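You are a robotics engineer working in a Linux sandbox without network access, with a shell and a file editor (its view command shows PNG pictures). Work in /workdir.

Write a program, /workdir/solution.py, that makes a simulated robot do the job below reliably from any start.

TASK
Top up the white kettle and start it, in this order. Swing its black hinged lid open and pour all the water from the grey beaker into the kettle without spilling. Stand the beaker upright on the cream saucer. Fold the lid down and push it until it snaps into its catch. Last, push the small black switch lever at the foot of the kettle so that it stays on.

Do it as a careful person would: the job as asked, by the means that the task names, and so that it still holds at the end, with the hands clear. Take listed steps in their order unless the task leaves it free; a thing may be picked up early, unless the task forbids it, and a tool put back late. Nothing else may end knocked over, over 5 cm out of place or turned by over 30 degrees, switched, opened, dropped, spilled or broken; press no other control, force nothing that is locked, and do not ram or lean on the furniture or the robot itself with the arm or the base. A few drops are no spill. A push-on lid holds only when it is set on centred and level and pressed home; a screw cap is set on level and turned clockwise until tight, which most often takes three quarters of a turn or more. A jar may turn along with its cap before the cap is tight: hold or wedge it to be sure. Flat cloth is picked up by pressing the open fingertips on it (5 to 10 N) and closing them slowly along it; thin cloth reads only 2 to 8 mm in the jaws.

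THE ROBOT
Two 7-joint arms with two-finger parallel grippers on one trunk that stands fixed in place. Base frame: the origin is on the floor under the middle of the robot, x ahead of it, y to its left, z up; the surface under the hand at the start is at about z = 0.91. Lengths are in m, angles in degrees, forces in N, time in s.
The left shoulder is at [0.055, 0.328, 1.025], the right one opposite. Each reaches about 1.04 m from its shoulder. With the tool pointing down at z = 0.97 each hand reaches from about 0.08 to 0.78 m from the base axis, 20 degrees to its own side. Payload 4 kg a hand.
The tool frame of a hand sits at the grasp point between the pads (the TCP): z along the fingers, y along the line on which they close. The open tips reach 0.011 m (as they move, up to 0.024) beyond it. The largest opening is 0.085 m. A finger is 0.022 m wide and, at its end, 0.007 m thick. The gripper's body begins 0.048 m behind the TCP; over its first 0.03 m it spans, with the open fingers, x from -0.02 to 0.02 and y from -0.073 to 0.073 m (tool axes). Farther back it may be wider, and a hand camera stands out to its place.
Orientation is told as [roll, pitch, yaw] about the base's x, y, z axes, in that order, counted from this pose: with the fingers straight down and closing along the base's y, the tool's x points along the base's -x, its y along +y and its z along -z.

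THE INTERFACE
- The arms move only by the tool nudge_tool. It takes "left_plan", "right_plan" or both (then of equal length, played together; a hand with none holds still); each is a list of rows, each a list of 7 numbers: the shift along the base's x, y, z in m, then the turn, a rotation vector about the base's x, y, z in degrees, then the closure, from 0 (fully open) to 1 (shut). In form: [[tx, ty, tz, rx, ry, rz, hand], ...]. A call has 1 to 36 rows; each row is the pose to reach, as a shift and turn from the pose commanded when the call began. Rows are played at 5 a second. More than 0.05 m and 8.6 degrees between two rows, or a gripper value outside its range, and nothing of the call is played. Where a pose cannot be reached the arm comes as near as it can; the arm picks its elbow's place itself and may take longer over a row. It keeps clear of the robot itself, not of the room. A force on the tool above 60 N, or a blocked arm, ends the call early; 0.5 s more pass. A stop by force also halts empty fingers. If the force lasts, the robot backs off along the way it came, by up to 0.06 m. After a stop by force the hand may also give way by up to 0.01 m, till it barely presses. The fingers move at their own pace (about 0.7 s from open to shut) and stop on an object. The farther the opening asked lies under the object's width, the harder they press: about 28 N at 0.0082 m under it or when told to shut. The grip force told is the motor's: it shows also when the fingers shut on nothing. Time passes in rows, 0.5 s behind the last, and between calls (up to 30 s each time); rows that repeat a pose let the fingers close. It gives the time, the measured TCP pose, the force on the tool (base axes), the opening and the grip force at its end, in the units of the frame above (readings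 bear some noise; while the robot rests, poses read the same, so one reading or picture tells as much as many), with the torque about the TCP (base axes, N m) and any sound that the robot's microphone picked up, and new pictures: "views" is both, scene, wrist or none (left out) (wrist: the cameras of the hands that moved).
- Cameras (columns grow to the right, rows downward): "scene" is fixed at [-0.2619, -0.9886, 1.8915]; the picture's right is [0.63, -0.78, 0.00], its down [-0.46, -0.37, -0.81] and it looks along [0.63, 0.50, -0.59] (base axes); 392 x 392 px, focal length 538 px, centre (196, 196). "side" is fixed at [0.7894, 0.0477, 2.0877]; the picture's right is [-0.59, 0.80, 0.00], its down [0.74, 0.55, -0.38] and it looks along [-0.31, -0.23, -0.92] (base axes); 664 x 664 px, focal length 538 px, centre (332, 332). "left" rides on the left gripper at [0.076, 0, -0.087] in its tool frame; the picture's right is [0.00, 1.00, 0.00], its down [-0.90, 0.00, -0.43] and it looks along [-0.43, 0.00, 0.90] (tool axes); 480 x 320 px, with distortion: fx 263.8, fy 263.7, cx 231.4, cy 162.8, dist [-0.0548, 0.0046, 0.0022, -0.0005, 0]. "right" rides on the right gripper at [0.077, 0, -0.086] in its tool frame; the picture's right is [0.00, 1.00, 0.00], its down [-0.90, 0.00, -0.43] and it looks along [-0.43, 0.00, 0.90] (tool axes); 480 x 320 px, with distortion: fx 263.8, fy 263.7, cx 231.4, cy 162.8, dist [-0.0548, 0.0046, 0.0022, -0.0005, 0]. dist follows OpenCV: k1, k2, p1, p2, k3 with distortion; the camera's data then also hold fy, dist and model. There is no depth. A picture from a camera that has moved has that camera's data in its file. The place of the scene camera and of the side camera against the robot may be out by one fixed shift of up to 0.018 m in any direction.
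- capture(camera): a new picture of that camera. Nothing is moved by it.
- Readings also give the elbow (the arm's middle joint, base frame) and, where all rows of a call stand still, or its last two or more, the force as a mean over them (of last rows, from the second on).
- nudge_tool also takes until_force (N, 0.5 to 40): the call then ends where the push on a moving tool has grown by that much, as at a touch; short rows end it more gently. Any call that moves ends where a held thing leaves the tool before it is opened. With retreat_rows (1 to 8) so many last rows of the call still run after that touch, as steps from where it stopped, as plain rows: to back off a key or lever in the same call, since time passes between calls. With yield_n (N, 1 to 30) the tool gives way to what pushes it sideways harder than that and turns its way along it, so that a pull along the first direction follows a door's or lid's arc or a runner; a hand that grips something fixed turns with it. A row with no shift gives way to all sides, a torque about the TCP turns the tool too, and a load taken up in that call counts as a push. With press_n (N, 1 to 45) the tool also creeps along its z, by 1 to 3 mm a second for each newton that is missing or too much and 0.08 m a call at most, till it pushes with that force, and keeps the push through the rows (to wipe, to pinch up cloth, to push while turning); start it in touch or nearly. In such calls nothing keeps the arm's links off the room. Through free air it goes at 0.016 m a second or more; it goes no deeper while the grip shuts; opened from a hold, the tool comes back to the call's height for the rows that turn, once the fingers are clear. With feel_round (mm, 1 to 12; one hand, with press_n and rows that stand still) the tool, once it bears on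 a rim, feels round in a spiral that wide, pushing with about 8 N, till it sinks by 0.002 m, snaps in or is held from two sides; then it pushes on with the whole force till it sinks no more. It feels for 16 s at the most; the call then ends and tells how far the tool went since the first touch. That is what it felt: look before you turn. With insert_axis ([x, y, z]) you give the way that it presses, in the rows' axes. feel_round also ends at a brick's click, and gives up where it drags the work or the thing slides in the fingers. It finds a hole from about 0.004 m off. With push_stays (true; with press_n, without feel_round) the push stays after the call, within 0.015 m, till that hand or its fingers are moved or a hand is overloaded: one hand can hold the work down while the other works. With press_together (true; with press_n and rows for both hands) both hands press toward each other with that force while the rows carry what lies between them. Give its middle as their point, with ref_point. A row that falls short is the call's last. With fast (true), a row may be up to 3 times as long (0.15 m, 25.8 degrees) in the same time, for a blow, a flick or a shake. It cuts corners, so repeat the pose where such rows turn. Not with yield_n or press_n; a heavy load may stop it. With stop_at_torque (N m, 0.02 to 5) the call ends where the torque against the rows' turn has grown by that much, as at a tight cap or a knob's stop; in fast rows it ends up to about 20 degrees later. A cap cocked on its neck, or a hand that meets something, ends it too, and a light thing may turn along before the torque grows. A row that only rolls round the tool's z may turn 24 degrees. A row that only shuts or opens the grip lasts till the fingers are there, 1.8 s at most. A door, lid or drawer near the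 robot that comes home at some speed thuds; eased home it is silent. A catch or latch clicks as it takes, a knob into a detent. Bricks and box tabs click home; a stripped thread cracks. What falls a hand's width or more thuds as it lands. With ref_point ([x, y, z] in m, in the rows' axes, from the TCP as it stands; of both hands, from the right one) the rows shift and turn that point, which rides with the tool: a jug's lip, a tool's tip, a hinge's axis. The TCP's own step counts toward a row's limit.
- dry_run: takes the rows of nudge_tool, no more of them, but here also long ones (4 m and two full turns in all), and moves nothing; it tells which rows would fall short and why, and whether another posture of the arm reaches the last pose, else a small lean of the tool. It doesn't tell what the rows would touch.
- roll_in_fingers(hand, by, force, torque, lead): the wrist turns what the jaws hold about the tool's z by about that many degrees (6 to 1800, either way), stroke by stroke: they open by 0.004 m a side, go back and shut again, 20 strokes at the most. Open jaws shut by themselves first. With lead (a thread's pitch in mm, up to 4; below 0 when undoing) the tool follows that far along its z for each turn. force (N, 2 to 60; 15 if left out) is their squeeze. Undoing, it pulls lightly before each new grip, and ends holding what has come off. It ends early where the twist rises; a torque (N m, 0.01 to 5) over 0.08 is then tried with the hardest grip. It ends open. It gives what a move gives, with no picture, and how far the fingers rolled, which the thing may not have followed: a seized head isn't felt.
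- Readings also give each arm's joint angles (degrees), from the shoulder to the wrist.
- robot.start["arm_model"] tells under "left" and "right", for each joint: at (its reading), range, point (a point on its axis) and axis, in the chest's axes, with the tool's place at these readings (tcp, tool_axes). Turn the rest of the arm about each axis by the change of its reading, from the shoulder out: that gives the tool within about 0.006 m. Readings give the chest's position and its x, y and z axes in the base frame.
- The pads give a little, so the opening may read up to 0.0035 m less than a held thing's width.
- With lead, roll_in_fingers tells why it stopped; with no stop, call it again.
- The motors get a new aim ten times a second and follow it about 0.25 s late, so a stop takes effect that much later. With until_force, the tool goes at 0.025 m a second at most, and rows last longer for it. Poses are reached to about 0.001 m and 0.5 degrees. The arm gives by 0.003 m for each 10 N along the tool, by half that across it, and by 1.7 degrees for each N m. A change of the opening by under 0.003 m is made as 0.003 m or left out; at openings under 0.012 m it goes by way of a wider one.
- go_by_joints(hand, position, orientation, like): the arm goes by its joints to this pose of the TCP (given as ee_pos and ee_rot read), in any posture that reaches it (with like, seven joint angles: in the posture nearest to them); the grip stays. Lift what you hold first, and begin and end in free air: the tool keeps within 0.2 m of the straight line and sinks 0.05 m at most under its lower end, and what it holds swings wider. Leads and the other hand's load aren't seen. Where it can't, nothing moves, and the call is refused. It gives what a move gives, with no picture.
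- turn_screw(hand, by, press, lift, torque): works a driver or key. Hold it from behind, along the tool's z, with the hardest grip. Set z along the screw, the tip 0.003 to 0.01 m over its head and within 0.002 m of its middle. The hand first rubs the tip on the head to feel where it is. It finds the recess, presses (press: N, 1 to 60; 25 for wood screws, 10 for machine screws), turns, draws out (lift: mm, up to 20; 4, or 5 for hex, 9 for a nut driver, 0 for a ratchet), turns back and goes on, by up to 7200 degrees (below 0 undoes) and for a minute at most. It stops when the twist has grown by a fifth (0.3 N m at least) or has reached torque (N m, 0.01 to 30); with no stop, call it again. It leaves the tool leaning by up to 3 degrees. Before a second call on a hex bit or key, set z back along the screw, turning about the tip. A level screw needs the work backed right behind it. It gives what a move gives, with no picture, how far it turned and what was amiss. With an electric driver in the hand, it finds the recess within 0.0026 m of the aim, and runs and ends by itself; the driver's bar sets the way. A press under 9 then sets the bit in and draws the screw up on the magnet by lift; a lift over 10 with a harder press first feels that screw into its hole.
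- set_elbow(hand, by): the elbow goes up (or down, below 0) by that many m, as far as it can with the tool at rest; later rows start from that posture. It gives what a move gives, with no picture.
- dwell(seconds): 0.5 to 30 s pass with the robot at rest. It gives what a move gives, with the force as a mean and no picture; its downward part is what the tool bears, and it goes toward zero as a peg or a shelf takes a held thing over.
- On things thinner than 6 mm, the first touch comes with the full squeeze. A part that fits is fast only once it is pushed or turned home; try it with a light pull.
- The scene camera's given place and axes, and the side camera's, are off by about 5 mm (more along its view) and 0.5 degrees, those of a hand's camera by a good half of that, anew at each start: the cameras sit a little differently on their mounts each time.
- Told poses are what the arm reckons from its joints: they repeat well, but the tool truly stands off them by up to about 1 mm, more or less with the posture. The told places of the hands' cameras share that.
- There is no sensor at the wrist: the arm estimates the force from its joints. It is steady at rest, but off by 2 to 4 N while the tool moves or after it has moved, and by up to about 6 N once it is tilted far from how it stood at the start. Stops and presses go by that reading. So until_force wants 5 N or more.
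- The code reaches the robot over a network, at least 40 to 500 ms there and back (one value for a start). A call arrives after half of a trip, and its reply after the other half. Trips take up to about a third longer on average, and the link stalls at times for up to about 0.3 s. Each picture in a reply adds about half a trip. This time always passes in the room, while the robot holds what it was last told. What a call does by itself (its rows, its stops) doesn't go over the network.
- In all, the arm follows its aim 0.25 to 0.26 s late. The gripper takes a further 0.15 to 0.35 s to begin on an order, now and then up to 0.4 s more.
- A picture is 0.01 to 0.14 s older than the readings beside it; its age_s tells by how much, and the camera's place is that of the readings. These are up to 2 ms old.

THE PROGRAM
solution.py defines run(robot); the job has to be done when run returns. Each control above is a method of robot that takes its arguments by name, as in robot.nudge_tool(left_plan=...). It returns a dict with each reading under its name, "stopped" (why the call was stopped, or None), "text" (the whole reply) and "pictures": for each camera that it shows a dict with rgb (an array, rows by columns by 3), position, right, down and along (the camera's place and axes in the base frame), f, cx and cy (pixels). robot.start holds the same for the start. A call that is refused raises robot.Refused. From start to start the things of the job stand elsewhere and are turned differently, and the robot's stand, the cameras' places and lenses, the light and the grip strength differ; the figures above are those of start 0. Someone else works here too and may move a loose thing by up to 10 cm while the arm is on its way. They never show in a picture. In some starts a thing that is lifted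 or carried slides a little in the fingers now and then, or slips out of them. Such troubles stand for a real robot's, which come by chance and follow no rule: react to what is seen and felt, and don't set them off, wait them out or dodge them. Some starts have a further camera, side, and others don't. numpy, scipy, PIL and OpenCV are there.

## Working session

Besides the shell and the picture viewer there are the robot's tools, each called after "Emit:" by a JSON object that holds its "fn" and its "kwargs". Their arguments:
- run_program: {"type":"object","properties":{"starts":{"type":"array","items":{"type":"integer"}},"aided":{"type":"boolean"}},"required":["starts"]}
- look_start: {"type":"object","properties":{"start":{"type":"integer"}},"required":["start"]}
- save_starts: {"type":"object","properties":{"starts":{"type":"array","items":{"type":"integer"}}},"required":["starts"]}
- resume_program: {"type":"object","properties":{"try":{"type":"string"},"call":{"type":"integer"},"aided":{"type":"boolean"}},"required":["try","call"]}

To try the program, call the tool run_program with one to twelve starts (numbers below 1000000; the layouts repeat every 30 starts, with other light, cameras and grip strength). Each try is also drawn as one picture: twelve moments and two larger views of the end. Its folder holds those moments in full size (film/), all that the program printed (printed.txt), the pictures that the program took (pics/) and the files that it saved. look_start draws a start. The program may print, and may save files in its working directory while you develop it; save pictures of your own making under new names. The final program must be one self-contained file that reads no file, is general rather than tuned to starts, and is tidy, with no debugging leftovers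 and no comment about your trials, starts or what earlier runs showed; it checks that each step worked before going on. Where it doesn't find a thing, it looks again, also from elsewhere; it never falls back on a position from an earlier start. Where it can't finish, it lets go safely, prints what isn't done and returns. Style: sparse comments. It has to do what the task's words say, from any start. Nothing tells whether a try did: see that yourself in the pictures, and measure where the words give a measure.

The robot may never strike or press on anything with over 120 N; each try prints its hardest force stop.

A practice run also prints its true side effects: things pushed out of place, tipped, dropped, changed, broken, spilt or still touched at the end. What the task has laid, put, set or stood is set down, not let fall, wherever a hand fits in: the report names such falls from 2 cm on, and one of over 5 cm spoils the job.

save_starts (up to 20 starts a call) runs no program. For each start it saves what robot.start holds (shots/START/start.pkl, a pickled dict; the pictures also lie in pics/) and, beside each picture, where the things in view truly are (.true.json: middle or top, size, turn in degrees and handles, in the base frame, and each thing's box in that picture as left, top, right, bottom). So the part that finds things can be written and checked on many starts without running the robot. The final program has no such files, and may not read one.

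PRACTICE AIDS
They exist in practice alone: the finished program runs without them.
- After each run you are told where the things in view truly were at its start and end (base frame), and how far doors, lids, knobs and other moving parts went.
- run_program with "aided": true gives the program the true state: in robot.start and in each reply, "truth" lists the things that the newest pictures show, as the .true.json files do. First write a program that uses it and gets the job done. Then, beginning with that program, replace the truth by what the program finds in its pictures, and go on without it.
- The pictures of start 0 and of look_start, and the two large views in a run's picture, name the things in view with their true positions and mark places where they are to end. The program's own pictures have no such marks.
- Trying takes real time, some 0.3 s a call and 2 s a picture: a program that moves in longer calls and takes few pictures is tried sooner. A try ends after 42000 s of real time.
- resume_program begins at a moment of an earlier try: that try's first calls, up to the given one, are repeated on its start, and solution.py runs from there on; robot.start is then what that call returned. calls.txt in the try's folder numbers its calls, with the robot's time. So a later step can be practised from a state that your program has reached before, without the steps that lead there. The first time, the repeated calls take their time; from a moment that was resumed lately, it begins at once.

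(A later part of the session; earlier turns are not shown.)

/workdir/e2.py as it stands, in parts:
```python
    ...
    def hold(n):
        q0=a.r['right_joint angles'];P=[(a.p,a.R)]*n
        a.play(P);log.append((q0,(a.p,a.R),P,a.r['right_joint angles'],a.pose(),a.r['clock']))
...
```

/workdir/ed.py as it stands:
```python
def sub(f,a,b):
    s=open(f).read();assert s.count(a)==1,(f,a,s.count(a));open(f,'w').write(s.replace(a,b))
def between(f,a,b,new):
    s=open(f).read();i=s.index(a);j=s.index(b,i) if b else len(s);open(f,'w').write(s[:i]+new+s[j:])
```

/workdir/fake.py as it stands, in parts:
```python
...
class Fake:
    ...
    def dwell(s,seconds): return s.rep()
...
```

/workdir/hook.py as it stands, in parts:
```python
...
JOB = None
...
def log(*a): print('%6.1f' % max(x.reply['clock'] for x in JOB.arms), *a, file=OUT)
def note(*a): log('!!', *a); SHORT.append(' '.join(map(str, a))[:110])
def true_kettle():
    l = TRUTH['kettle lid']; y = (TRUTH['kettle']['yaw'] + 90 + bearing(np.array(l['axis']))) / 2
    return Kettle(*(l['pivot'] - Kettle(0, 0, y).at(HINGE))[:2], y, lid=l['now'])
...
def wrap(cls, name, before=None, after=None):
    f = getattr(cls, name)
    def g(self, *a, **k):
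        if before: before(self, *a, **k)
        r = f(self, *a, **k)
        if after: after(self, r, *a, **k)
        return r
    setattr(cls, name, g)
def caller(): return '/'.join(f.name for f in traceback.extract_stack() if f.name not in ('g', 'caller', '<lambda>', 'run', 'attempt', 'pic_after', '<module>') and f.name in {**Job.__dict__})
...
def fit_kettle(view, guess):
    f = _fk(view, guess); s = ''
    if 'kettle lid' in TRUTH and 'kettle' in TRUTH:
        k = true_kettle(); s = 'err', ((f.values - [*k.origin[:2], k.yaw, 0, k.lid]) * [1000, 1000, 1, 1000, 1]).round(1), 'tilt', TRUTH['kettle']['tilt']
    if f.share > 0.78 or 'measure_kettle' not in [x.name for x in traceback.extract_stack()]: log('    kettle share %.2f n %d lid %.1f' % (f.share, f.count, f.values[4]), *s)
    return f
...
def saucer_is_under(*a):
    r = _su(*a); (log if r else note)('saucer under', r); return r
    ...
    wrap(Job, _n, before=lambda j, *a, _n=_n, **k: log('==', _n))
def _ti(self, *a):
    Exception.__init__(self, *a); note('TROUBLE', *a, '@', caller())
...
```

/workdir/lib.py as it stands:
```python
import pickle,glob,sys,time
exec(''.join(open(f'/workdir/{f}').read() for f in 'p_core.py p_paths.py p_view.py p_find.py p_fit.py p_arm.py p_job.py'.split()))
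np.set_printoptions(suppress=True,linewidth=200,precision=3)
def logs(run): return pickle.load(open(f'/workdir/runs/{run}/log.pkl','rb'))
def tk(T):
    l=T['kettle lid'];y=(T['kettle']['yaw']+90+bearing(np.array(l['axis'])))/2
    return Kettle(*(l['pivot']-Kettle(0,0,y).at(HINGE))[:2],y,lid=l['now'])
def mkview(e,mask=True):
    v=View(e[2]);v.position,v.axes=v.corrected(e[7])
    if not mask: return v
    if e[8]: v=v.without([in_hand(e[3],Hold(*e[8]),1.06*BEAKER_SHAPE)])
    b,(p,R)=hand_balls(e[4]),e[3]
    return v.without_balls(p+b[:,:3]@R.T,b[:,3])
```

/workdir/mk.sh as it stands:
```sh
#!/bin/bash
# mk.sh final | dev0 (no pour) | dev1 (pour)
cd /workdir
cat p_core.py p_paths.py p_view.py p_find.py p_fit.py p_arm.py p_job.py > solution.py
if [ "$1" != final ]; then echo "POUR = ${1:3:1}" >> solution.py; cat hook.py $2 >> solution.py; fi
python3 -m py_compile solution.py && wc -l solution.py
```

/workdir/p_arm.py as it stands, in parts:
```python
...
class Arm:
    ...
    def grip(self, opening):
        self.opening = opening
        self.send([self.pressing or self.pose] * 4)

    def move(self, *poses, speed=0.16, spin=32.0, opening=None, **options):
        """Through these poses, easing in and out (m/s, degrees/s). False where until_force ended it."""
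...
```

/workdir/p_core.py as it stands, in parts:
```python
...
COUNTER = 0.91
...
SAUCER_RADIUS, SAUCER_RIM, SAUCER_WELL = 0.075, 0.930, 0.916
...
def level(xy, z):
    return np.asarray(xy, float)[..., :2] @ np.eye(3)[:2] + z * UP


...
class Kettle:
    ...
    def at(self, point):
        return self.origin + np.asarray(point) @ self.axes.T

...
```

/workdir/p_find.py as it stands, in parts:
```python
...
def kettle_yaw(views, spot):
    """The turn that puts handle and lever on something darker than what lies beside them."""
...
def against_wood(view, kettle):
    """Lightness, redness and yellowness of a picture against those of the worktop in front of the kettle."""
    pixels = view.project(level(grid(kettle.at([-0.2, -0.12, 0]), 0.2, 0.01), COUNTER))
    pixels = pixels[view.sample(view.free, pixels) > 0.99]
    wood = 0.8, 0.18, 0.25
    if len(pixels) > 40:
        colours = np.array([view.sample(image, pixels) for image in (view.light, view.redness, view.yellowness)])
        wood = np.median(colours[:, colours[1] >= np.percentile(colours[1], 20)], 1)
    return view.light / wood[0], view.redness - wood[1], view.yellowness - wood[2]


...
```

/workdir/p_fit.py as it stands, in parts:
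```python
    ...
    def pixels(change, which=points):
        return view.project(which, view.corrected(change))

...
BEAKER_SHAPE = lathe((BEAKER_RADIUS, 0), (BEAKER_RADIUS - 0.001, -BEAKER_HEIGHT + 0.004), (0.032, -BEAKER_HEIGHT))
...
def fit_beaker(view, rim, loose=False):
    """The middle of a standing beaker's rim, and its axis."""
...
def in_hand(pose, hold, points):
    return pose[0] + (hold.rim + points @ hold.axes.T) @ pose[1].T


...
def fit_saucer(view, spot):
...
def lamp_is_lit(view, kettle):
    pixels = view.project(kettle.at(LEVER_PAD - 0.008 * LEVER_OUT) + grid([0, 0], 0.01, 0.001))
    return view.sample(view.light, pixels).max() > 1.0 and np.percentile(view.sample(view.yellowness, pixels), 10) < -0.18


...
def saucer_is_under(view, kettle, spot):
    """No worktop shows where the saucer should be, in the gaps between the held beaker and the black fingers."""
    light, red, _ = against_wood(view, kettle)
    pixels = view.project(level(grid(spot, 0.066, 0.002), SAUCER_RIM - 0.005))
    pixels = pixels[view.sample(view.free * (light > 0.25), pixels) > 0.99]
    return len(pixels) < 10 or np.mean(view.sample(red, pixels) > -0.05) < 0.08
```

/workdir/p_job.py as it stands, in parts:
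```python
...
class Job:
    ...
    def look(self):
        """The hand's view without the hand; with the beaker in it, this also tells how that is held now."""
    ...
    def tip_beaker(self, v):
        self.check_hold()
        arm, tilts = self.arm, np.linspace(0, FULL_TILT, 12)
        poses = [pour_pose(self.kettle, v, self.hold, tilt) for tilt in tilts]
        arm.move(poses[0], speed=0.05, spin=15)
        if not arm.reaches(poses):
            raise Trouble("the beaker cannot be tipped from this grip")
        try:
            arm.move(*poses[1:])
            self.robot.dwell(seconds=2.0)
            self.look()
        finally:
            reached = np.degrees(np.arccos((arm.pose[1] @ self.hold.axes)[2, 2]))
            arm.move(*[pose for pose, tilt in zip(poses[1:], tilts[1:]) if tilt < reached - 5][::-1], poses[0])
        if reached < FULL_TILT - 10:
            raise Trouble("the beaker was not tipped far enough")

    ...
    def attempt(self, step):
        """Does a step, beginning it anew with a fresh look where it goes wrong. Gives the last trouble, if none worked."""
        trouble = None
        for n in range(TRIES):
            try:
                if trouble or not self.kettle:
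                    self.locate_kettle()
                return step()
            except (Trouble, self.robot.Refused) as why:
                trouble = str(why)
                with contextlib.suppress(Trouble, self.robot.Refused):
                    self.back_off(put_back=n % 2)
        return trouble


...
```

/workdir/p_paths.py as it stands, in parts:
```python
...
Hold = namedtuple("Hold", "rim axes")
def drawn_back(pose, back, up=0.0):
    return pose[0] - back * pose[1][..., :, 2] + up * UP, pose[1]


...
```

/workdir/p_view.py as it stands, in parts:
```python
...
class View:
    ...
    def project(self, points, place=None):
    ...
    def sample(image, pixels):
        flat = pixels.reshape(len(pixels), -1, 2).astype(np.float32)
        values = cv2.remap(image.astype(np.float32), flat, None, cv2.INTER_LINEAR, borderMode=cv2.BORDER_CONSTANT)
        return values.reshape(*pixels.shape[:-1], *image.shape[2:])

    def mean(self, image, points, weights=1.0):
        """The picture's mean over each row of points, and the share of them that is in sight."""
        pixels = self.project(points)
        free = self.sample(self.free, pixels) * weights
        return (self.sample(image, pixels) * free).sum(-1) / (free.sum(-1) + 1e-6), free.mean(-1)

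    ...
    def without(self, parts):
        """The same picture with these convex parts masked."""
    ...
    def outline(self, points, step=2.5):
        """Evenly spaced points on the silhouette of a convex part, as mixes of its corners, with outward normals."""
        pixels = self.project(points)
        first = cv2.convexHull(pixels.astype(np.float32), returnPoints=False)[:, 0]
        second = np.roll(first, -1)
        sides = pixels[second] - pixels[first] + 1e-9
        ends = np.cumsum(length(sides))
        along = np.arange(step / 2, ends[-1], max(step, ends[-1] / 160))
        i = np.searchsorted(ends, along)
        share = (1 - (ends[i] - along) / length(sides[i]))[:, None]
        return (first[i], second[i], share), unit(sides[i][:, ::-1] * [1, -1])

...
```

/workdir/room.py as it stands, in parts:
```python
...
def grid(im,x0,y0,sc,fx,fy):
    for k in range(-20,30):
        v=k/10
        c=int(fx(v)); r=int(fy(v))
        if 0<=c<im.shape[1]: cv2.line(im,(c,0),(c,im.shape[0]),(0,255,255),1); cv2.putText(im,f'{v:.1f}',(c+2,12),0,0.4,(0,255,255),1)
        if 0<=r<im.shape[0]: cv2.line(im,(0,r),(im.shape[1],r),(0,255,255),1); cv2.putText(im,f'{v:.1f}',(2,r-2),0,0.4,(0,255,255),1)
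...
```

```bash
cd /workdir; for s in 59 60; do sed -n '/== stand_beaker/,/== shut_lid/p' runs/027_start$s/out.txt | cut -c1-170; done; grep -h "hold share" runs/027*/out.txt | cut -c1-110
```

```text
 152.9 == stand_beaker
 152.9 == visit
 152.9     plan direct cost 0.00 worst 1.00 reach {'set_yaw': 59.0, 'yaw': -4.0, 'pitch': 59.0, 'distance': 0.372} [-119  -29 -111   85   31   39  -67]
 157.3   pic 15 stand_beaker/visit/look
 157.3     hold share 0.38 rim [ 29.5   0.2 -10.1] tilt 34.4 err [ 0.5  0.  -0.1] true tilt 35
 157.3     survey beaker [87.  80.8] z 1.0049 tilt 0.0 saucer [ 1.7 -0.1] bottle [ 0.043 -0.218]
 157.3     plan direct cost 0.00 worst 1.00 reach {'set_yaw': 59.0} [-100   22 -121  107   36   58  -35]
 163.4   pic 16 stand_beaker/hover/look
 163.4     hold share 0.39 rim [ 29.1   0.7 -10. ] tilt 0.5 err [ 1.  -0.5 -0.1] true tilt 1
 166.3   pic 17 stand_beaker
 166.3 !! saucer under False
 168.6 == visit
 168.6     plan direct cost 0.00 worst 1.00 reach {'set_yaw': 51.0, 'yaw': -3.0, 'pitch': 59.0, 'distance': 0.379} [ -63   85 -110   81   46   59   43]
 173.9   pic 18 stand_beaker/visit/look
 173.9     hold share 0.38 rim [29.5  0.2 -9.9] tilt 34.3 err [ 0.5 -0.2  0.6] true tilt 34
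 173.9     survey beaker [92.  81.8] z 1.0049 tilt 0.0 saucer [1.8 0.2] bottle [ 0.043 -0.218]
 173.9     plan direct cost 0.00 worst 1.00 reach {'set_yaw': 51.0} [-102   22 -124  107   36   59  -34]
 179.4   pic 19 stand_beaker/hover/look
 179.4     hold share 0.38 rim [ 28.9   0.5 -10.2] tilt 0.7 err [0.7 0.3 0. ] true tilt 1
 182.5 == set_down
 186.9     send {'until_force': 7} p [ 0.66  -0.365  0.98 ] F [0.4 1.4 0.9] w 0.072 stopped in row 18 (right hand): the force on the tool changed by as much as was asked;
 186.9     touch at -0.1 mm
 193.2   pic 20 stand_beaker/beaker_is_on_saucer/locate_anew/look
 193.2     survey beaker [1.3 1.4] z 1.0101 tilt 0.6 saucer [1.8 0.4] bottle [ 0.043 -0.218]
 193.2   pic 21 stand_beaker/beaker_is_on_saucer/locate_anew/look
 193.2     survey beaker [2.5 2.9] z 1.0064 tilt 0.0 saucer [1.8 0.4] bottle [ 0.043 -0.218]
 193.2   pic 22 stand_beaker/beaker_is_on_saucer/look
 193.2     survey beaker [1.2 1.5] z 1.0102 tilt 0.7 saucer [1.8 0.4] bottle [ 0.043 -0.218]
 193.2 == shut_lid
 147.4 == stand_beaker
 147.4 == visit
 147.4     plan direct cost 0.70 worst 0.49 straight wrist {'set_yaw': 68.0, 'yaw': 51.0, 'pitch': 38.0, 'distance': 0.38} [-120  -49 -106   76   27   43  -80]
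 153.7   pic 15 stand_beaker/visit/look
 153.7     hold share 0.39 rim [31.5 -0.1 -3.8] tilt 25.5 err [-0.2  0.8 -1. ] true tilt 26
 153.7     survey beaker [-15.8 154.4] z 1.0039 tilt 0.0 saucer [0.  0.3] bottle [ 0.051 -0.216]
 153.7     plan direct cost 0.00 worst 1.00 reach {'set_yaw': 68.0} [-95  32 -50  99 151 -72 -69]
 159.2   pic 16 stand_beaker/hover/look
 159.2     hold share 0.36 rim [31.4 -0.1 -3.8] tilt 0.2 err [ 0.3  1.  -0.8] true tilt 1
 162.0   pic 17 stand_beaker
 162.0 !! saucer under False
 164.1 == visit
 164.1     plan direct cost 0.08 worst 0.99 reach {'set_yaw': 79.0, 'yaw': 31.0, 'pitch': 40.0, 'distance': 0.404} [-65  54 -58  95 138 -57 -64]
 168.9   pic 18 stand_beaker/visit/look
 168.9     hold share 0.36 rim [31.4 -0.1 -3.9] tilt 27.6 err [ 0.   0.3 -0.1] true tilt 28
 168.9     survey beaker [61.2 86.4] z 1.0039 tilt 0.0 saucer [-0.   0.4] bottle [ 0.051 -0.216]
 168.9     plan direct cost 0.00 worst 1.00 reach {'set_yaw': 66.0} [-132    0  -58  123  131  -80  -55]
 174.4   pic 19 stand_beaker/hover/look
 174.4     hold share 0.36 rim [31.3  0.3 -3.4] tilt 0.2 err [-0.3  0.6 -0.7] true tilt 1
 177.2 == set_down
 181.6     send {'until_force': 7} p [ 0.579 -0.309  0.977] F [ 1.5 -1.7  1.3] w 0.0704 stopped in row 19 (right hand): the force on the tool changed by as much as was as
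 181.6     touch at -2.3 mm
 187.7   pic 20 stand_beaker/beaker_is_on_saucer/locate_anew/look
 187.7     survey beaker [0.7 2. ] z 1.0083 tilt 0.2 saucer [ 0.2 -0.2] bottle [ 0.051 -0.216]
 187.7   pic 21 stand_beaker/beaker_is_on_saucer/locate_anew/look
 187.7     survey beaker [1.4 3.1] z 1.0063 tilt 0.0 saucer [ 0.2 -0.1] bottle [ 0.051 -0.216]
 187.7   pic 22 stand_beaker/beaker_is_on_saucer/look
 187.7     survey beaker [0.6 2. ] z 1.0084 tilt 0.3 saucer [ 0.2 -0.1] bottle [ 0.051 -0.216]
 187.7 == shut_lid
 110.4     hold share 0.39 rim [30.6 -0.4 -4. ] tilt 0.1 err [-0.   0.5  0.2] true tilt 0
 116.9     hold share 0.32 rim [30.9 -0.4 -4.1] tilt 0.4 err [0.2 0.7 0.5] true tilt 0
 120.5     hold share 0.35 rim [31.1 -0.6 -4.3] tilt 0.7 err [0.9 0.6 0. ] true tilt 0
 127.8     hold share 0.32 rim [13.1 -0.9 17.3] tilt 113.0 err [22.  -2.4  8.4] true tilt 112
 136.3     hold share 0.34 rim [31.  -0.5 -0.2] tilt 2.9 err [ 1.3 -0.9 -1.2] true tilt 0
 145.5     hold share 0.36 rim [30.6 -0.2 -4.1] tilt 32.0 err [ 0.3  0.2 -0.8] true tilt 32
 151.2     hold share 0.35 rim [31.2  0.1 -4. ] tilt 0.5 err [ 0.5  0.6 -0.4] true tilt 1
 120.0     hold share 0.39 rim [29.9 -0.3 -9.2] tilt 0.4 err [0.  0.2 0.1] true tilt 0
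 127.4     hold share 0.36 rim [30.3  0.  -9.3] tilt 0.5 err [0.1 0.1 0.6] true tilt 0
 131.3     hold share 0.35 rim [30.2  0.1 -9.1] tilt 0.1 err [-0.2 -0.1  0.4] true tilt 0
 139.3     hold share 0.33 rim [29.4 -0.6 -6.3] tilt 112.5 err [ 0.4 -1.2 -0.1] true tilt 112
 148.2     hold share 0.34 rim [30.9 -0.2 -7. ] tilt 3.0 err [-0.1 -0.3  0.5] true tilt 1
 158.1     hold share 0.35 rim [29.6 -0.1 -9.7] tilt 31.3 err [-0.5 -0.2  0.2] true tilt 31
 162.9     hold share 0.41 rim [ 29.5  -0.1 -10. ] tilt 0.1 err [0.1 0.3 0.2] true tilt 1
 116.6     hold share 0.39 rim [30.4 -0.2 -7.1] tilt 0.4 err [ 1.3 -1.1 -1.4] true tilt 0
 124.4     hold share 0.33 rim [30.9 -0.1 -7.4] tilt 0.9 err [ 1.3 -0.6 -0.2] true tilt 1
 128.4     hold share 0.34 rim [31.7 -0.8 -8.3] tilt 0.3 err [ 0.3 -0.8  0.7] true tilt 0
 135.8     hold share 0.30 rim [32.  -1.3 -9.1] tilt 112.1 err [-2.3  0.1  2.4] true tilt 111
 144.4     hold share 0.33 rim [31.  -0.2 -8.1] tilt 0.3 err [1.2 0.2 0.9] true tilt 0
 154.0     hold share 0.34 rim [30.7 -0.1 -7.5] tilt 27.9 err [1.  0.5 0.6] true tilt 28
 158.6     hold share 0.39 rim [30.6 -0.2 -7.5] tilt 0.3 err [ 0.9 -0.  -0.7] true tilt 1
 120.5     hold share 0.42 rim [28.7  0.4 -9.9] tilt 0.3 err [-0.3 -0.1  0.2] true tilt 0
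 127.5     hold share 0.36 rim [ 28.8   0.1 -10.4] tilt 0.4 err [-0.   0.2 -0.2] true tilt 0
 131.5     hold share 0.35 rim [ 29.    0.3 -10.4] tilt 0.3 err [ 0.3  0.1 -0. ] true tilt 0
 140.0     hold share 0.30 rim [ 29.5   0.4 -10.2] tilt 111.7 err [-0.1  0.5 -0. ] true tilt 112
 149.0     hold share 0.35 rim [29.2  0.2 -9.9] tilt 0.6 err [-0.5 -0.1  0.2] true tilt 1
 157.3     hold share 0.38 rim [ 29.5   0.2 -10.1] tilt 34.4 err [ 0.5  0.  -0.1] true tilt 35
 163.4     hold share 0.39 rim [ 29.1   0.7 -10. ] tilt 0.5 err [ 1.  -0.5 -0.1] true tilt 1
 173.9     hold share 0.38 rim [29.5  0.2 -9.9] tilt 34.3 err [ 0.5 -0.2  0.6] true tilt 34
 179.4     hold share 0.38 rim [ 28.9   0.5 -10.2] tilt 0.7 err [0.7 0.3 0. ] true tilt 1
 115.5     hold share 0.38 rim [31.3 -0.1 -5.3] tilt 0.6 err [ 0.6 -0.3 -0.1] true tilt 1
 123.2     hold share 0.32 rim [31.6 -0.2 -5.8] tilt 0.2 err [-0.2  0.7  0.4] true tilt 1
 127.2     hold share 0.34 rim [31.6 -0.1 -4.3] tilt 0.4 err [ 0.3  0.1 -0.1] true tilt 1
 135.2     hold share 0.31 rim [30.   0.3 -0.8] tilt 112.3 err [ 2.7 -1.1  0.2] true tilt 112
 143.8     hold share 0.33 rim [31.  -0.2 -3.8] tilt 0.2 err [-0.1  0.5 -0.4] true tilt 1
 153.7     hold share 0.39 rim [31.5 -0.1 -3.8] tilt 25.5 err [-0.2  0.8 -1. ] true tilt 26
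 159.2     hold share 0.36 rim [31.4 -0.1 -3.8] tilt 0.2 err [ 0.3  1.  -0.8] true tilt 1
 168.9     hold share 0.36 rim [31.4 -0.1 -3.9] tilt 27.6 err [ 0.   0.3 -0.1] true tilt 28
 174.4     hold share 0.36 rim [31.3  0.3 -3.4] tilt 0.2 err [-0.3  0.6 -0.7] true tilt 1
```

```bash
cd /workdir; export OMP_NUM_THREADS=1; cat > t26.py <<'EOF'
from lib import *
ims=[]
for run in sys.argv[1:]:
    run=run.split('/')[-1]
    for i,e in enumerate(logs(run)):
        if e[0]!='stand_beaker': continue
        v=mkview(e,False).without([in_hand(e[3],Hold(*e[8]),1.06*BEAKER_SHAPE)]);k=tk(e[5]);spot=level(e[5]['saucer']['centre'],SAUCER_WELL)
        light, red, _ = against_wood(v, k)
        px = v.project(level(grid(spot, 0.066, 0.002), SAUCER_RIM - 0.005)); px = px[v.sample(v.free * (light > 0.25), px) > 0.99]
        r=v.sample(red,px) if len(px) else np.zeros(1)
        wp=v.project(level(grid(k.at([-0.2, -0.12, 0]), 0.2, 0.01), COUNTER));wp=wp[v.sample(v.free,wp)>0.99]
        print(run,i,len(px),'%.2f'%np.mean(r>-0.05),np.percentile(r,[10,50,90]),'wood px',len(wp),'wood red %.2f'%(v.redness-red)[0,0])
        if np.mean(r>-0.05)>0.05 and len(px)>=10:
            im=np.ascontiguousarray(np.asarray(e[2]['rgb'],np.uint8)[...,::-1])
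            for p,q in zip(px,r): cv2.circle(im,tuple(np.round(p).astype(int).tolist()),1,(0,0,255) if q>-0.05 else (0,255,0),-1)
            for p in wp: cv2.circle(im,tuple(np.round(p).astype(int).tolist()),1,(255,0,0),-1)
            ims.append(im)
while len(ims)%3: ims.append(ims[0]*0)
cv2.imwrite('v/lp.png',np.vstack([np.hstack(ims[i:i+3]) for i in range(0,len(ims),3)]))
EOF
python3 t26.py runs/027_start{54,56,58,59,60} runs/026_start{44,45,46,48,49,51,52,53,55}
```

```text
027_start54 17 131 0.00 [-0.131 -0.121 -0.101] wood px 286 wood red 0.14
027_start56 17 114 0.00 [-0.142 -0.134 -0.11 ] wood px 939 wood red 0.15
027_start58 17 101 0.00 [-0.138 -0.132 -0.069] wood px 807 wood red 0.15
027_start59 17 204 0.99 [0.012 0.019 0.064] wood px 48 wood red -0.01
027_start60 17 225 0.98 [-0.02   0.001  0.082] wood px 86 wood red 0.05
026_start44 17 162 0.00 [-0.129 -0.122 -0.072] wood px 373 wood red 0.12
026_start45 17 153 0.00 [-0.161 -0.141 -0.112] wood px 676 wood red 0.18
026_start46 17 101 0.00 [-0.211 -0.205 -0.158] wood px 1 wood red 0.18
026_start48 17 211 0.01 [-0.165 -0.149 -0.065] wood px 1 wood red 0.18
026_start49 17 221 0.00 [-0.139 -0.13  -0.073] wood px 949 wood red 0.16
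026_start51 17 108 0.44 [-0.121 -0.116 -0.031] wood px 297 wood red 0.19
026_start52 17 193 0.00 [-0.19  -0.178 -0.109] wood px 0 wood red 0.18
026_start53 17 133 0.00 [-0.146 -0.135 -0.069] wood px 609 wood red 0.22
026_start55 17 191 0.00 [-0.102 -0.087 -0.068] wood px 685 wood red 0.17
```

View /workdir/v/lp.png

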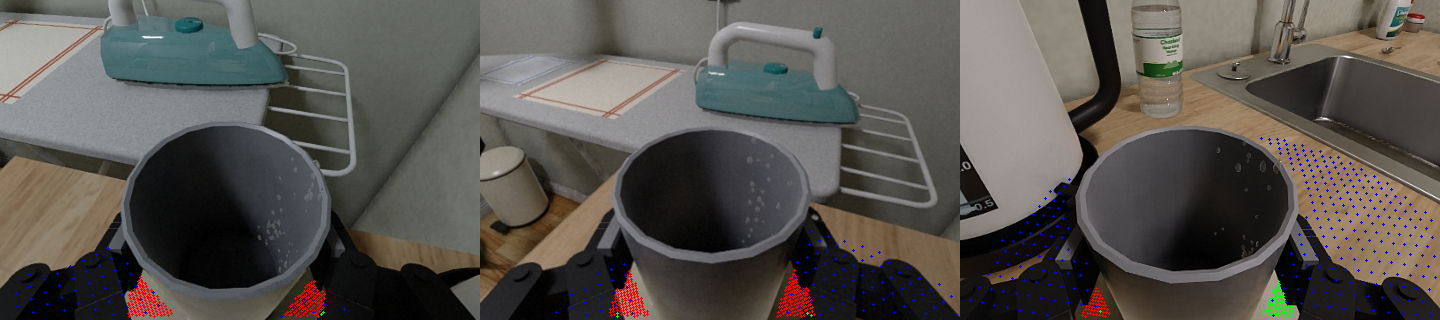

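```bash
cd /workdir; export OMP_NUM_THREADS=1 OPENBLAS_NUM_THREADS=1; python3 - <<'EOF'
from ed import *
sub('p_find.py','pixels = pixels[view.sample(view.free, pixels) > 0.99]\n    wood','pixels = pixels[view.sample(view.free * (view.light > 0.25), pixels) > 0.99]\n    wood')
sub('p_view.py','along = np.arange(step / 2, ends[-1], max(step, ends[-1] / 160))','along = np.arange(min(step, ends[-1]) / 2, ends[-1], max(step, ends[-1] / 160))')
sub('p_job.py','''            self.robot.dwell(seconds=2.0)
            self.look()
''','''            self.robot.dwell(seconds=2.2)
''')
sub('p_job.py','''            except (Trouble, self.robot.Refused) as why:
                trouble = str(why)
                with contextlib.suppress(Trouble, self.robot.Refused):''','''            except Exception as why:
                trouble = str(why) or repr(why)
                with contextlib.suppress(Exception):''')
sub('hook.py','''def _ti(self, *a):''','''def _bo(j, *a, **k):
    import sys
    if not isinstance(sys.exc_info()[1], Trouble): note('EXC', repr(sys.exc_info()[1])); log(traceback.format_exc())
wrap(Job, 'back_off', before=_bo)
def _ti(self, *a):''')
EOF
python3 t26.py runs/027_start{54,56,58,59,60} runs/026_start{44,45,46,48,49,51,52,53,55}
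cat > t27.py <<'EOF'
# stress: every finder on every logged picture, also with guesses behind / beside the camera
from lib import *
rg=np.random.default_rng(0);n=0;bad=0
for run in sys.argv[1:]:
    run=run.split('/')[-1]
    for i,e in enumerate(logs(run)):
        if 'kettle lid' not in e[5]: continue
        v=mkview(e);k=tk(e[5])
        for rep in range(3):
            spot=level(v.position+rg.normal(size=3)*[0.25,0.25,0],SAUCER_WELL);k2=Kettle(*spot[:2],rg.uniform(0,360),lid=rg.uniform(0,80))
            for name,f in dict(saucer=lambda:fit_saucer(v,spot),beaker=lambda:fit_beaker(v,level(spot,1.005),rep==1),kettle=lambda:fit_kettle(v,k2),lamp=lambda:lamp_is_lit(v,k2),under=lambda:saucer_is_under(v,k2,spot),yaw=lambda:kettle_yaw([v],level(spot,0))).items():
                n+=1
                try: f()
                except Exception as x: bad+=1;print(run,i,name,repr(x)[:100])
print(n,bad)
EOF
time python3 t27.py runs/027_start{57,58,59} 2>&1 | tail -20
```

```text
027_start54 17 131 0.00 [-0.136 -0.126 -0.106] wood px 286 wood red 0.14
027_start56 17 114 0.00 [-0.142 -0.134 -0.11 ] wood px 939 wood red 0.15
027_start58 17 101 0.00 [-0.139 -0.133 -0.07 ] wood px 807 wood red 0.15
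027_start59 17 191 0.00 [-0.179 -0.172 -0.127] wood px 48 wood red 0.18
027_start60 17 199 0.09 [-0.143 -0.132 -0.051] wood px 86 wood red 0.18
026_start44 17 162 0.00 [-0.138 -0.13  -0.08 ] wood px 373 wood red 0.13
026_start45 17 153 0.00 [-0.164 -0.145 -0.116] wood px 676 wood red 0.18
026_start46 17 101 0.00 [-0.211 -0.205 -0.158] wood px 1 wood red 0.18
026_start48 17 211 0.01 [-0.165 -0.149 -0.065] wood px 1 wood red 0.18
026_start49 17 221 0.00 [-0.138 -0.129 -0.072] wood px 949 wood red 0.16
026_start51 17 108 0.23 [-0.135 -0.13  -0.045] wood px 297 wood red 0.20
026_start52 17 193 0.00 [-0.19  -0.178 -0.109] wood px 0 wood red 0.18
026_start53 17 133 0.00 [-0.151 -0.139 -0.073] wood px 609 wood red 0.23
026_start55 17 191 0.00 [-0.102 -0.086 -0.067] wood px 685 wood red 0.17
1332 0
real	1m5.505s
user	0m58.931s
sys	0m4.446s
```

```bash
cd /workdir; sed -i 's/np.mean(view.sample(red, pixels) > -0.05) < 0.08/np.mean(view.sample(red, pixels) > -0.035) < 0.08/' p_fit.py; cat > faultC.py <<'EOF'

DONE = set(); BLIND = [False]
def once(tag):
    if tag in DONE: return False
    DONE.add(tag); return True
ODD = lambda: int(np.asarray(JOB.robot.start['pictures']['scene']['rgb']).sum()) % 2
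_fo = Job.follow
def fo(j, leg, speed=0.16):
    a = j.arm
    if j.hold and caller().endswith('fetch_beaker') and once('slide'):
        a.grip(0.08); a.move(drawn_back(a.pose, 0, 0.024)); a.grip(0); note('INJECT slide 24')
    return _fo(j, leg, speed)
Job.follow = fo
_fh2 = fit_hold
def fit_hold(view, pose, hold):
    f = _fh2(view, pose, hold)
    return f._replace(share=0.0) if BLIND[0] else f
def _sb(j):
    if j.hold and once('belief'):
        d = 0.018 if ODD() else -0.012
        j.hold = j.hold._replace(rim=j.hold.rim + d * j.hold.axes[:, 2]); BLIND[0] = True; note('INJECT blind hold', d)
wrap(Job, 'stand_beaker', before=_sb)
wrap(Job, 'set_down', after=lambda *a: BLIND.__setitem__(0, False))
EOF
./mk.sh dev1 faultC.py
```

```text
1610 solution.py
```

Emit:
{"fn": "run_program", "kwargs": {"starts": [57,61,62], "aided": true}}

```text
start 57: the program ran to its end; ended at 469 s after 177 calls; force stops 0; side effects: none; picture: runs/028_start57/film.png
truly, at the start (base frame, m): kettle lid middle [0.831, -0.527, 1.125], turned to -0.0 degrees (shut 0.0, open 82.0); ceramic beaker middle [0.585, -0.6, 0.958], turned 27.0 degrees; kettle middle [0.811, -0.547, 1.024], turned -135.0 degrees; saucer middle [0.622, -0.26, 0.92], turned -24.0 degrees; kettle switch middle [0.725, -0.496, 0.948], turned to 0.0 degrees (shut 0.0, open 14.0); handkerchief middle [0.385, 0.431, 0.88], its own corners [[0.391, 0.295, 0.88], [0.518, 0.433, 0.88], [0.38, 0.561, 0.881], [0.254, 0.424, 0.881]], 100% lying open; linen napkin middle [0.583, 0.23, 0.88], its own corners [[0.583, 0.032, 0.88], [0.781, 0.23, 0.88], [0.583, 0.428, 0.88], [0.385, 0.23, 0.88]], 100% lying open; ironing board middle [0.598, 0.216, 0.439], turned 135.0 degrees; top drawer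 middle [0.624, -0.459, 0.78], slid to 0.0 (shut 0.0, open 0.475)
truly, at the end (base frame, m): kettle lid middle [0.831, -0.525, 1.125], turned to -0.0 degrees (shut 0.0, open 82.0); ceramic beaker middle [0.621, -0.259, 0.964], turned 84.0 degrees; kettle middle [0.812, -0.545, 1.024], turned -133.0 degrees; saucer middle [0.622, -0.26, 0.92], turned -24.0 degrees; kettle switch middle [0.726, -0.497, 0.939], turned to 14.0 degrees (shut 0.0, open 14.0); handkerchief middle [0.385, 0.431, 0.88], its own corners [[0.391, 0.295, 0.88], [0.518, 0.433, 0.88], [0.38, 0.561, 0.881], [0.254, 0.424, 0.881]], 100% lying open; lid middle [0.721, -0.721, 1.12], turned -135.0 degrees; linen napkin middle [0.583, 0.23, 0.88], its own corners [[0.583, 0.032, 0.88], [0.781, 0.23, 0.88], [0.583, 0.428, 0.88], [0.385, 0.23, 0.88]], 100% lying open; water bottle middle [0.721, -0.721, 1.016], turned -135.0 degrees; tea box middle [0.726, -0.652, 1.473], turned -138.0 degrees; tea box middle [0.827, -0.552, 1.473], turned -135.0 degrees; kettle base middle [0.833, -0.525, 0.921], turned -135.0 degrees; ironing board middle [0.598, 0.216, 0.439], turned 135.0 degrees; tea box middle [0.926, -0.452, 1.473], turned -134.0 degrees; top drawer middle [0.624, -0.459, 0.78], slid to 0.0 (shut 0.0, open 0.475); kettle plug middle [1.003, -0.607, 1.1], turned -135.0 degrees
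truly, parts that move: kettle lid turns from 0 (shut) to 82 (open) degrees: -0 at the start, -0 to 81.8 on the way, -0 at the end; kettle switch turns from 0 (shut) to 14 (open) degrees: 0 at the start, 0 to 14 on the way, 14 at the end; top drawer slides from 0 (shut) to 475 (open) mm: 0 at the start, 0 to 0 on the way, 0 at the end; tap spout turns from 0 (shut) to 60 (open) degrees: 0 at the start, 0 to 0 on the way, 0 at the end; second drawer slides from 0 (shut) to 475 (open) mm: 0 at the start, 0 to 0 on the way, 0 at the end; iron heat dial turns from 0 (shut) to 270 (open) degrees: 0 at the start, 0 to 0 on the way, 0 at the end
Done: the kettle is topped up, shut and on, and the beaker stands on the saucer.
clock | 468.1 | real 1084 | INJECT slide 24 | TROUBLE the beaker has slid in the fingers @ pour/check_hold | INJECT blind hold 0.018 | TROUBLE the beaker did not touch down where it should @ stand_beaker/set_down | TROUBLE the kettle is not to be seen @ locate_kettle |     repost off by 94 miss 0.001

start 61: the program ran to its end; ended at 396 s after 154 calls; force stops 0; side effects: none; picture: runs/028_start61/film.png
truly, at the start (base frame, m): kettle lid middle [0.796, -0.492, 1.125], turned to -0.0 degrees (shut 0.0, open 82.0); ceramic beaker middle [0.59, -0.443, 0.958], turned -58.0 degrees; kettle middle [0.775, -0.512, 1.024], turned -135.0 degrees; saucer middle [0.603, -0.227, 0.92], turned 55.0 degrees; kettle switch middle [0.69, -0.46, 0.948], turned to 0.0 degrees (shut 0.0, open 14.0); handkerchief middle [0.349, 0.467, 0.88], its own corners [[0.355, 0.331, 0.88], [0.483, 0.468, 0.88], [0.345, 0.596, 0.881], [0.218, 0.459, 0.881]], 100% lying open; linen napkin middle [0.548, 0.265, 0.88], its own corners [[0.548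, 0.067, 0.88], [0.746, 0.265, 0.88], [0.548, 0.463, 0.88], [0.35, 0.265, 0.88]], 100% lying open; ironing board middle [0.562, 0.251, 0.439], turned 135.0 degrees; top drawer middle [0.589, -0.423, 0.78], slid to 0.0 (shut 0.0, open 0.475)
truly, at the end (base frame, m): kettle lid middle [0.794, -0.491, 1.125], turned to -0.0 degrees (shut 0.0, open 82.0); ceramic beaker middle [0.605, -0.227, 0.964], turned 2.0 degrees; kettle middle [0.775, -0.512, 1.024], turned -131.0 degrees; saucer middle [0.603, -0.227, 0.92], turned 55.0 degrees; kettle switch middle [0.688, -0.466, 0.939], turned to 14.0 degrees (shut 0.0, open 14.0); lid middle [0.686, -0.686, 1.12], turned -135.0 degrees; handkerchief middle [0.349, 0.467, 0.88], its own corners [[0.355, 0.331, 0.88], [0.483, 0.468, 0.88], [0.345, 0.596, 0.881], [0.218, 0.459, 0.881]], 100% lying open; linen napkin middle [0.548, 0.265, 0.88], its own corners [[0.548, 0.067, 0.88], [0.746, 0.265, 0.88], [0.548, 0.463, 0.88], [0.35, 0.265, 0.88]], 100% lying open; water bottle middle [0.686, -0.686, 1.016], turned -135.0 degrees; tea box middle [0.691, -0.617, 1.473], turned -138.0 degrees; tea box middle [0.791, -0.516, 1.473], turned -135.0 degrees; kettle base middle [0.798, -0.489, 0.921], turned -135.0 degrees; ironing board middle [0.562, 0.251, 0.439], turned 135.0 degrees; tea box middle [0.59, -0.717, 1.473], turned -136.0 degrees; top drawer middle [0.589, -0.423, 0.78], slid to 0.0 (shut 0.0, open 0.475); tea box middle [0.89, -0.417, 1.473], turned -134.0 degrees
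truly, parts that move: kettle lid turns from 0 (shut) to 82 (open) degrees: -0 at the start, -0 to 82 on the way, -0 at the end; kettle switch turns from 0 (shut) to 14 (open) degrees: 0 at the start, 0 to 14 on the way, 14 at the end; top drawer slides from 0 (shut) to 475 (open) mm: 0 at the start, 0 to 0 on the way, 0 at the end; second drawer slides from 0 (shut) to 475 (open) mm: 0 at the start, 0 to 0 on the way, 0 at the end; iron heat dial turns from 0 (shut) to 270 (open) degrees: 0 at the start, 0 to 0 on the way, 0 at the end
Done: the kettle is topped up, shut and on, and the beaker stands on the saucer.
clock | 395.4 | real 1002 | INJECT slide 24 | TROUBLE the beaker has slid in the fingers @ pour/check_hold | INJECT blind hold 0.018 | TROUBLE the beaker did not touch down where it should @ stand_beaker/set_down | TROUBLE the arm fell short @ shut_lid/follow | TROUBLE the arm fell short @ back_off

start 62: the program ran to its end; ended at 326 s after 125 calls; force stops 0; side effects: none; picture: runs/028_start62/film.png
truly, at the start (base frame, m): kettle lid middle [0.796, -0.492, 1.125], turned to -0.0 degrees (shut 0.0, open 82.0); ceramic beaker middle [0.546, -0.489, 0.958], turned -177.0 degrees; kettle middle [0.775, -0.512, 1.024], turned -135.0 degrees; saucer middle [0.59, -0.305, 0.92], turned -65.0 degrees; kettle switch middle [0.69, -0.46, 0.948], turned to 0.0 degrees (shut 0.0, open 14.0); handkerchief middle [0.349, 0.467, 0.88], its own corners [[0.355, 0.331, 0.88], [0.483, 0.468, 0.88], [0.345, 0.596, 0.881], [0.218, 0.459, 0.881]], 100% lying open; linen napkin middle [0.548, 0.265, 0.88], its own corners [[0.548, 0.067, 0.88], [0.746, 0.265, 0.88], [0.548, 0.463, 0.88], [0.35, 0.265, 0.88]], 100% lying open; ironing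 board middle [0.562, 0.251, 0.439], turned 135.0 degrees; top drawer middle [0.589, -0.423, 0.78], slid to 0.0 (shut 0.0, open 0.475)
truly, at the end (base frame, m): kettle lid middle [0.796, -0.491, 1.125], turned to -0.0 degrees (shut 0.0, open 82.0); ceramic beaker middle [0.591, -0.305, 0.964], turned -162.0 degrees; kettle middle [0.777, -0.511, 1.024], turned -133.0 degrees; saucer middle [0.59, -0.305, 0.92], turned -65.0 degrees; kettle switch middle [0.691, -0.462, 0.939], turned to 14.0 degrees (shut 0.0, open 14.0); handkerchief middle [0.349, 0.467, 0.88], its own corners [[0.355, 0.331, 0.88], [0.483, 0.468, 0.88], [0.345, 0.596, 0.881], [0.218, 0.459, 0.881]], 100% lying open; lid middle [0.686, -0.686, 1.12], turned -135.0 degrees; linen napkin middle [0.548, 0.265, 0.88], its own corners [[0.548, 0.067, 0.88], [0.746, 0.265, 0.88], [0.548, 0.463, 0.88], [0.35, 0.265, 0.88]], 100% lying open; water bottle middle [0.686, -0.686, 1.016], turned -135.0 degrees; tea box middle [0.691, -0.617, 1.473], turned -138.0 degrees; tea box middle [0.791, -0.516, 1.473], turned -135.0 degrees; kettle base middle [0.798, -0.489, 0.921], turned -135.0 degrees; ironing board middle [0.562, 0.251, 0.439], turned 135.0 degrees; tea box middle [0.59, -0.717, 1.473], turned -136.0 degrees; tea box middle [0.89, -0.417, 1.473], turned -134.0 degrees; top drawer middle [0.589, -0.423, 0.78], slid to 0.0 (shut 0.0, open 0.475)
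truly, parts that move: kettle lid turns from 0 (shut) to 82 (open) degrees: -0 at the start, -0 to 81.8 on the way, -0 at the end; kettle switch turns from 0 (shut) to 14 (open) degrees: 0 at the start, 0 to 14 on the way, 14 at the end; top drawer slides from 0 (shut) to 475 (open) mm: 0 at the start, 0 to 0 on the way, 0 at the end; second drawer slides from 0 (shut) to 475 (open) mm: 0 at the start, 0 to 0 on the way, 0 at the end; tap spout turns from 0 (shut) to 60 (open) degrees: 0 at the start, 0 to 0 on the way, 0 at the end; iron heat dial turns from 0 (shut) to 270 (open) degrees: 0 at the start, 0 to 0 on the way, 0 at the end
Done: the kettle is topped up, shut and on, and the beaker stands on the saucer.
clock | 325.7 | real 784 | INJECT slide 24 | TROUBLE the beaker has slid in the fingers @ pour/check_hold | INJECT blind hold -0.012
```

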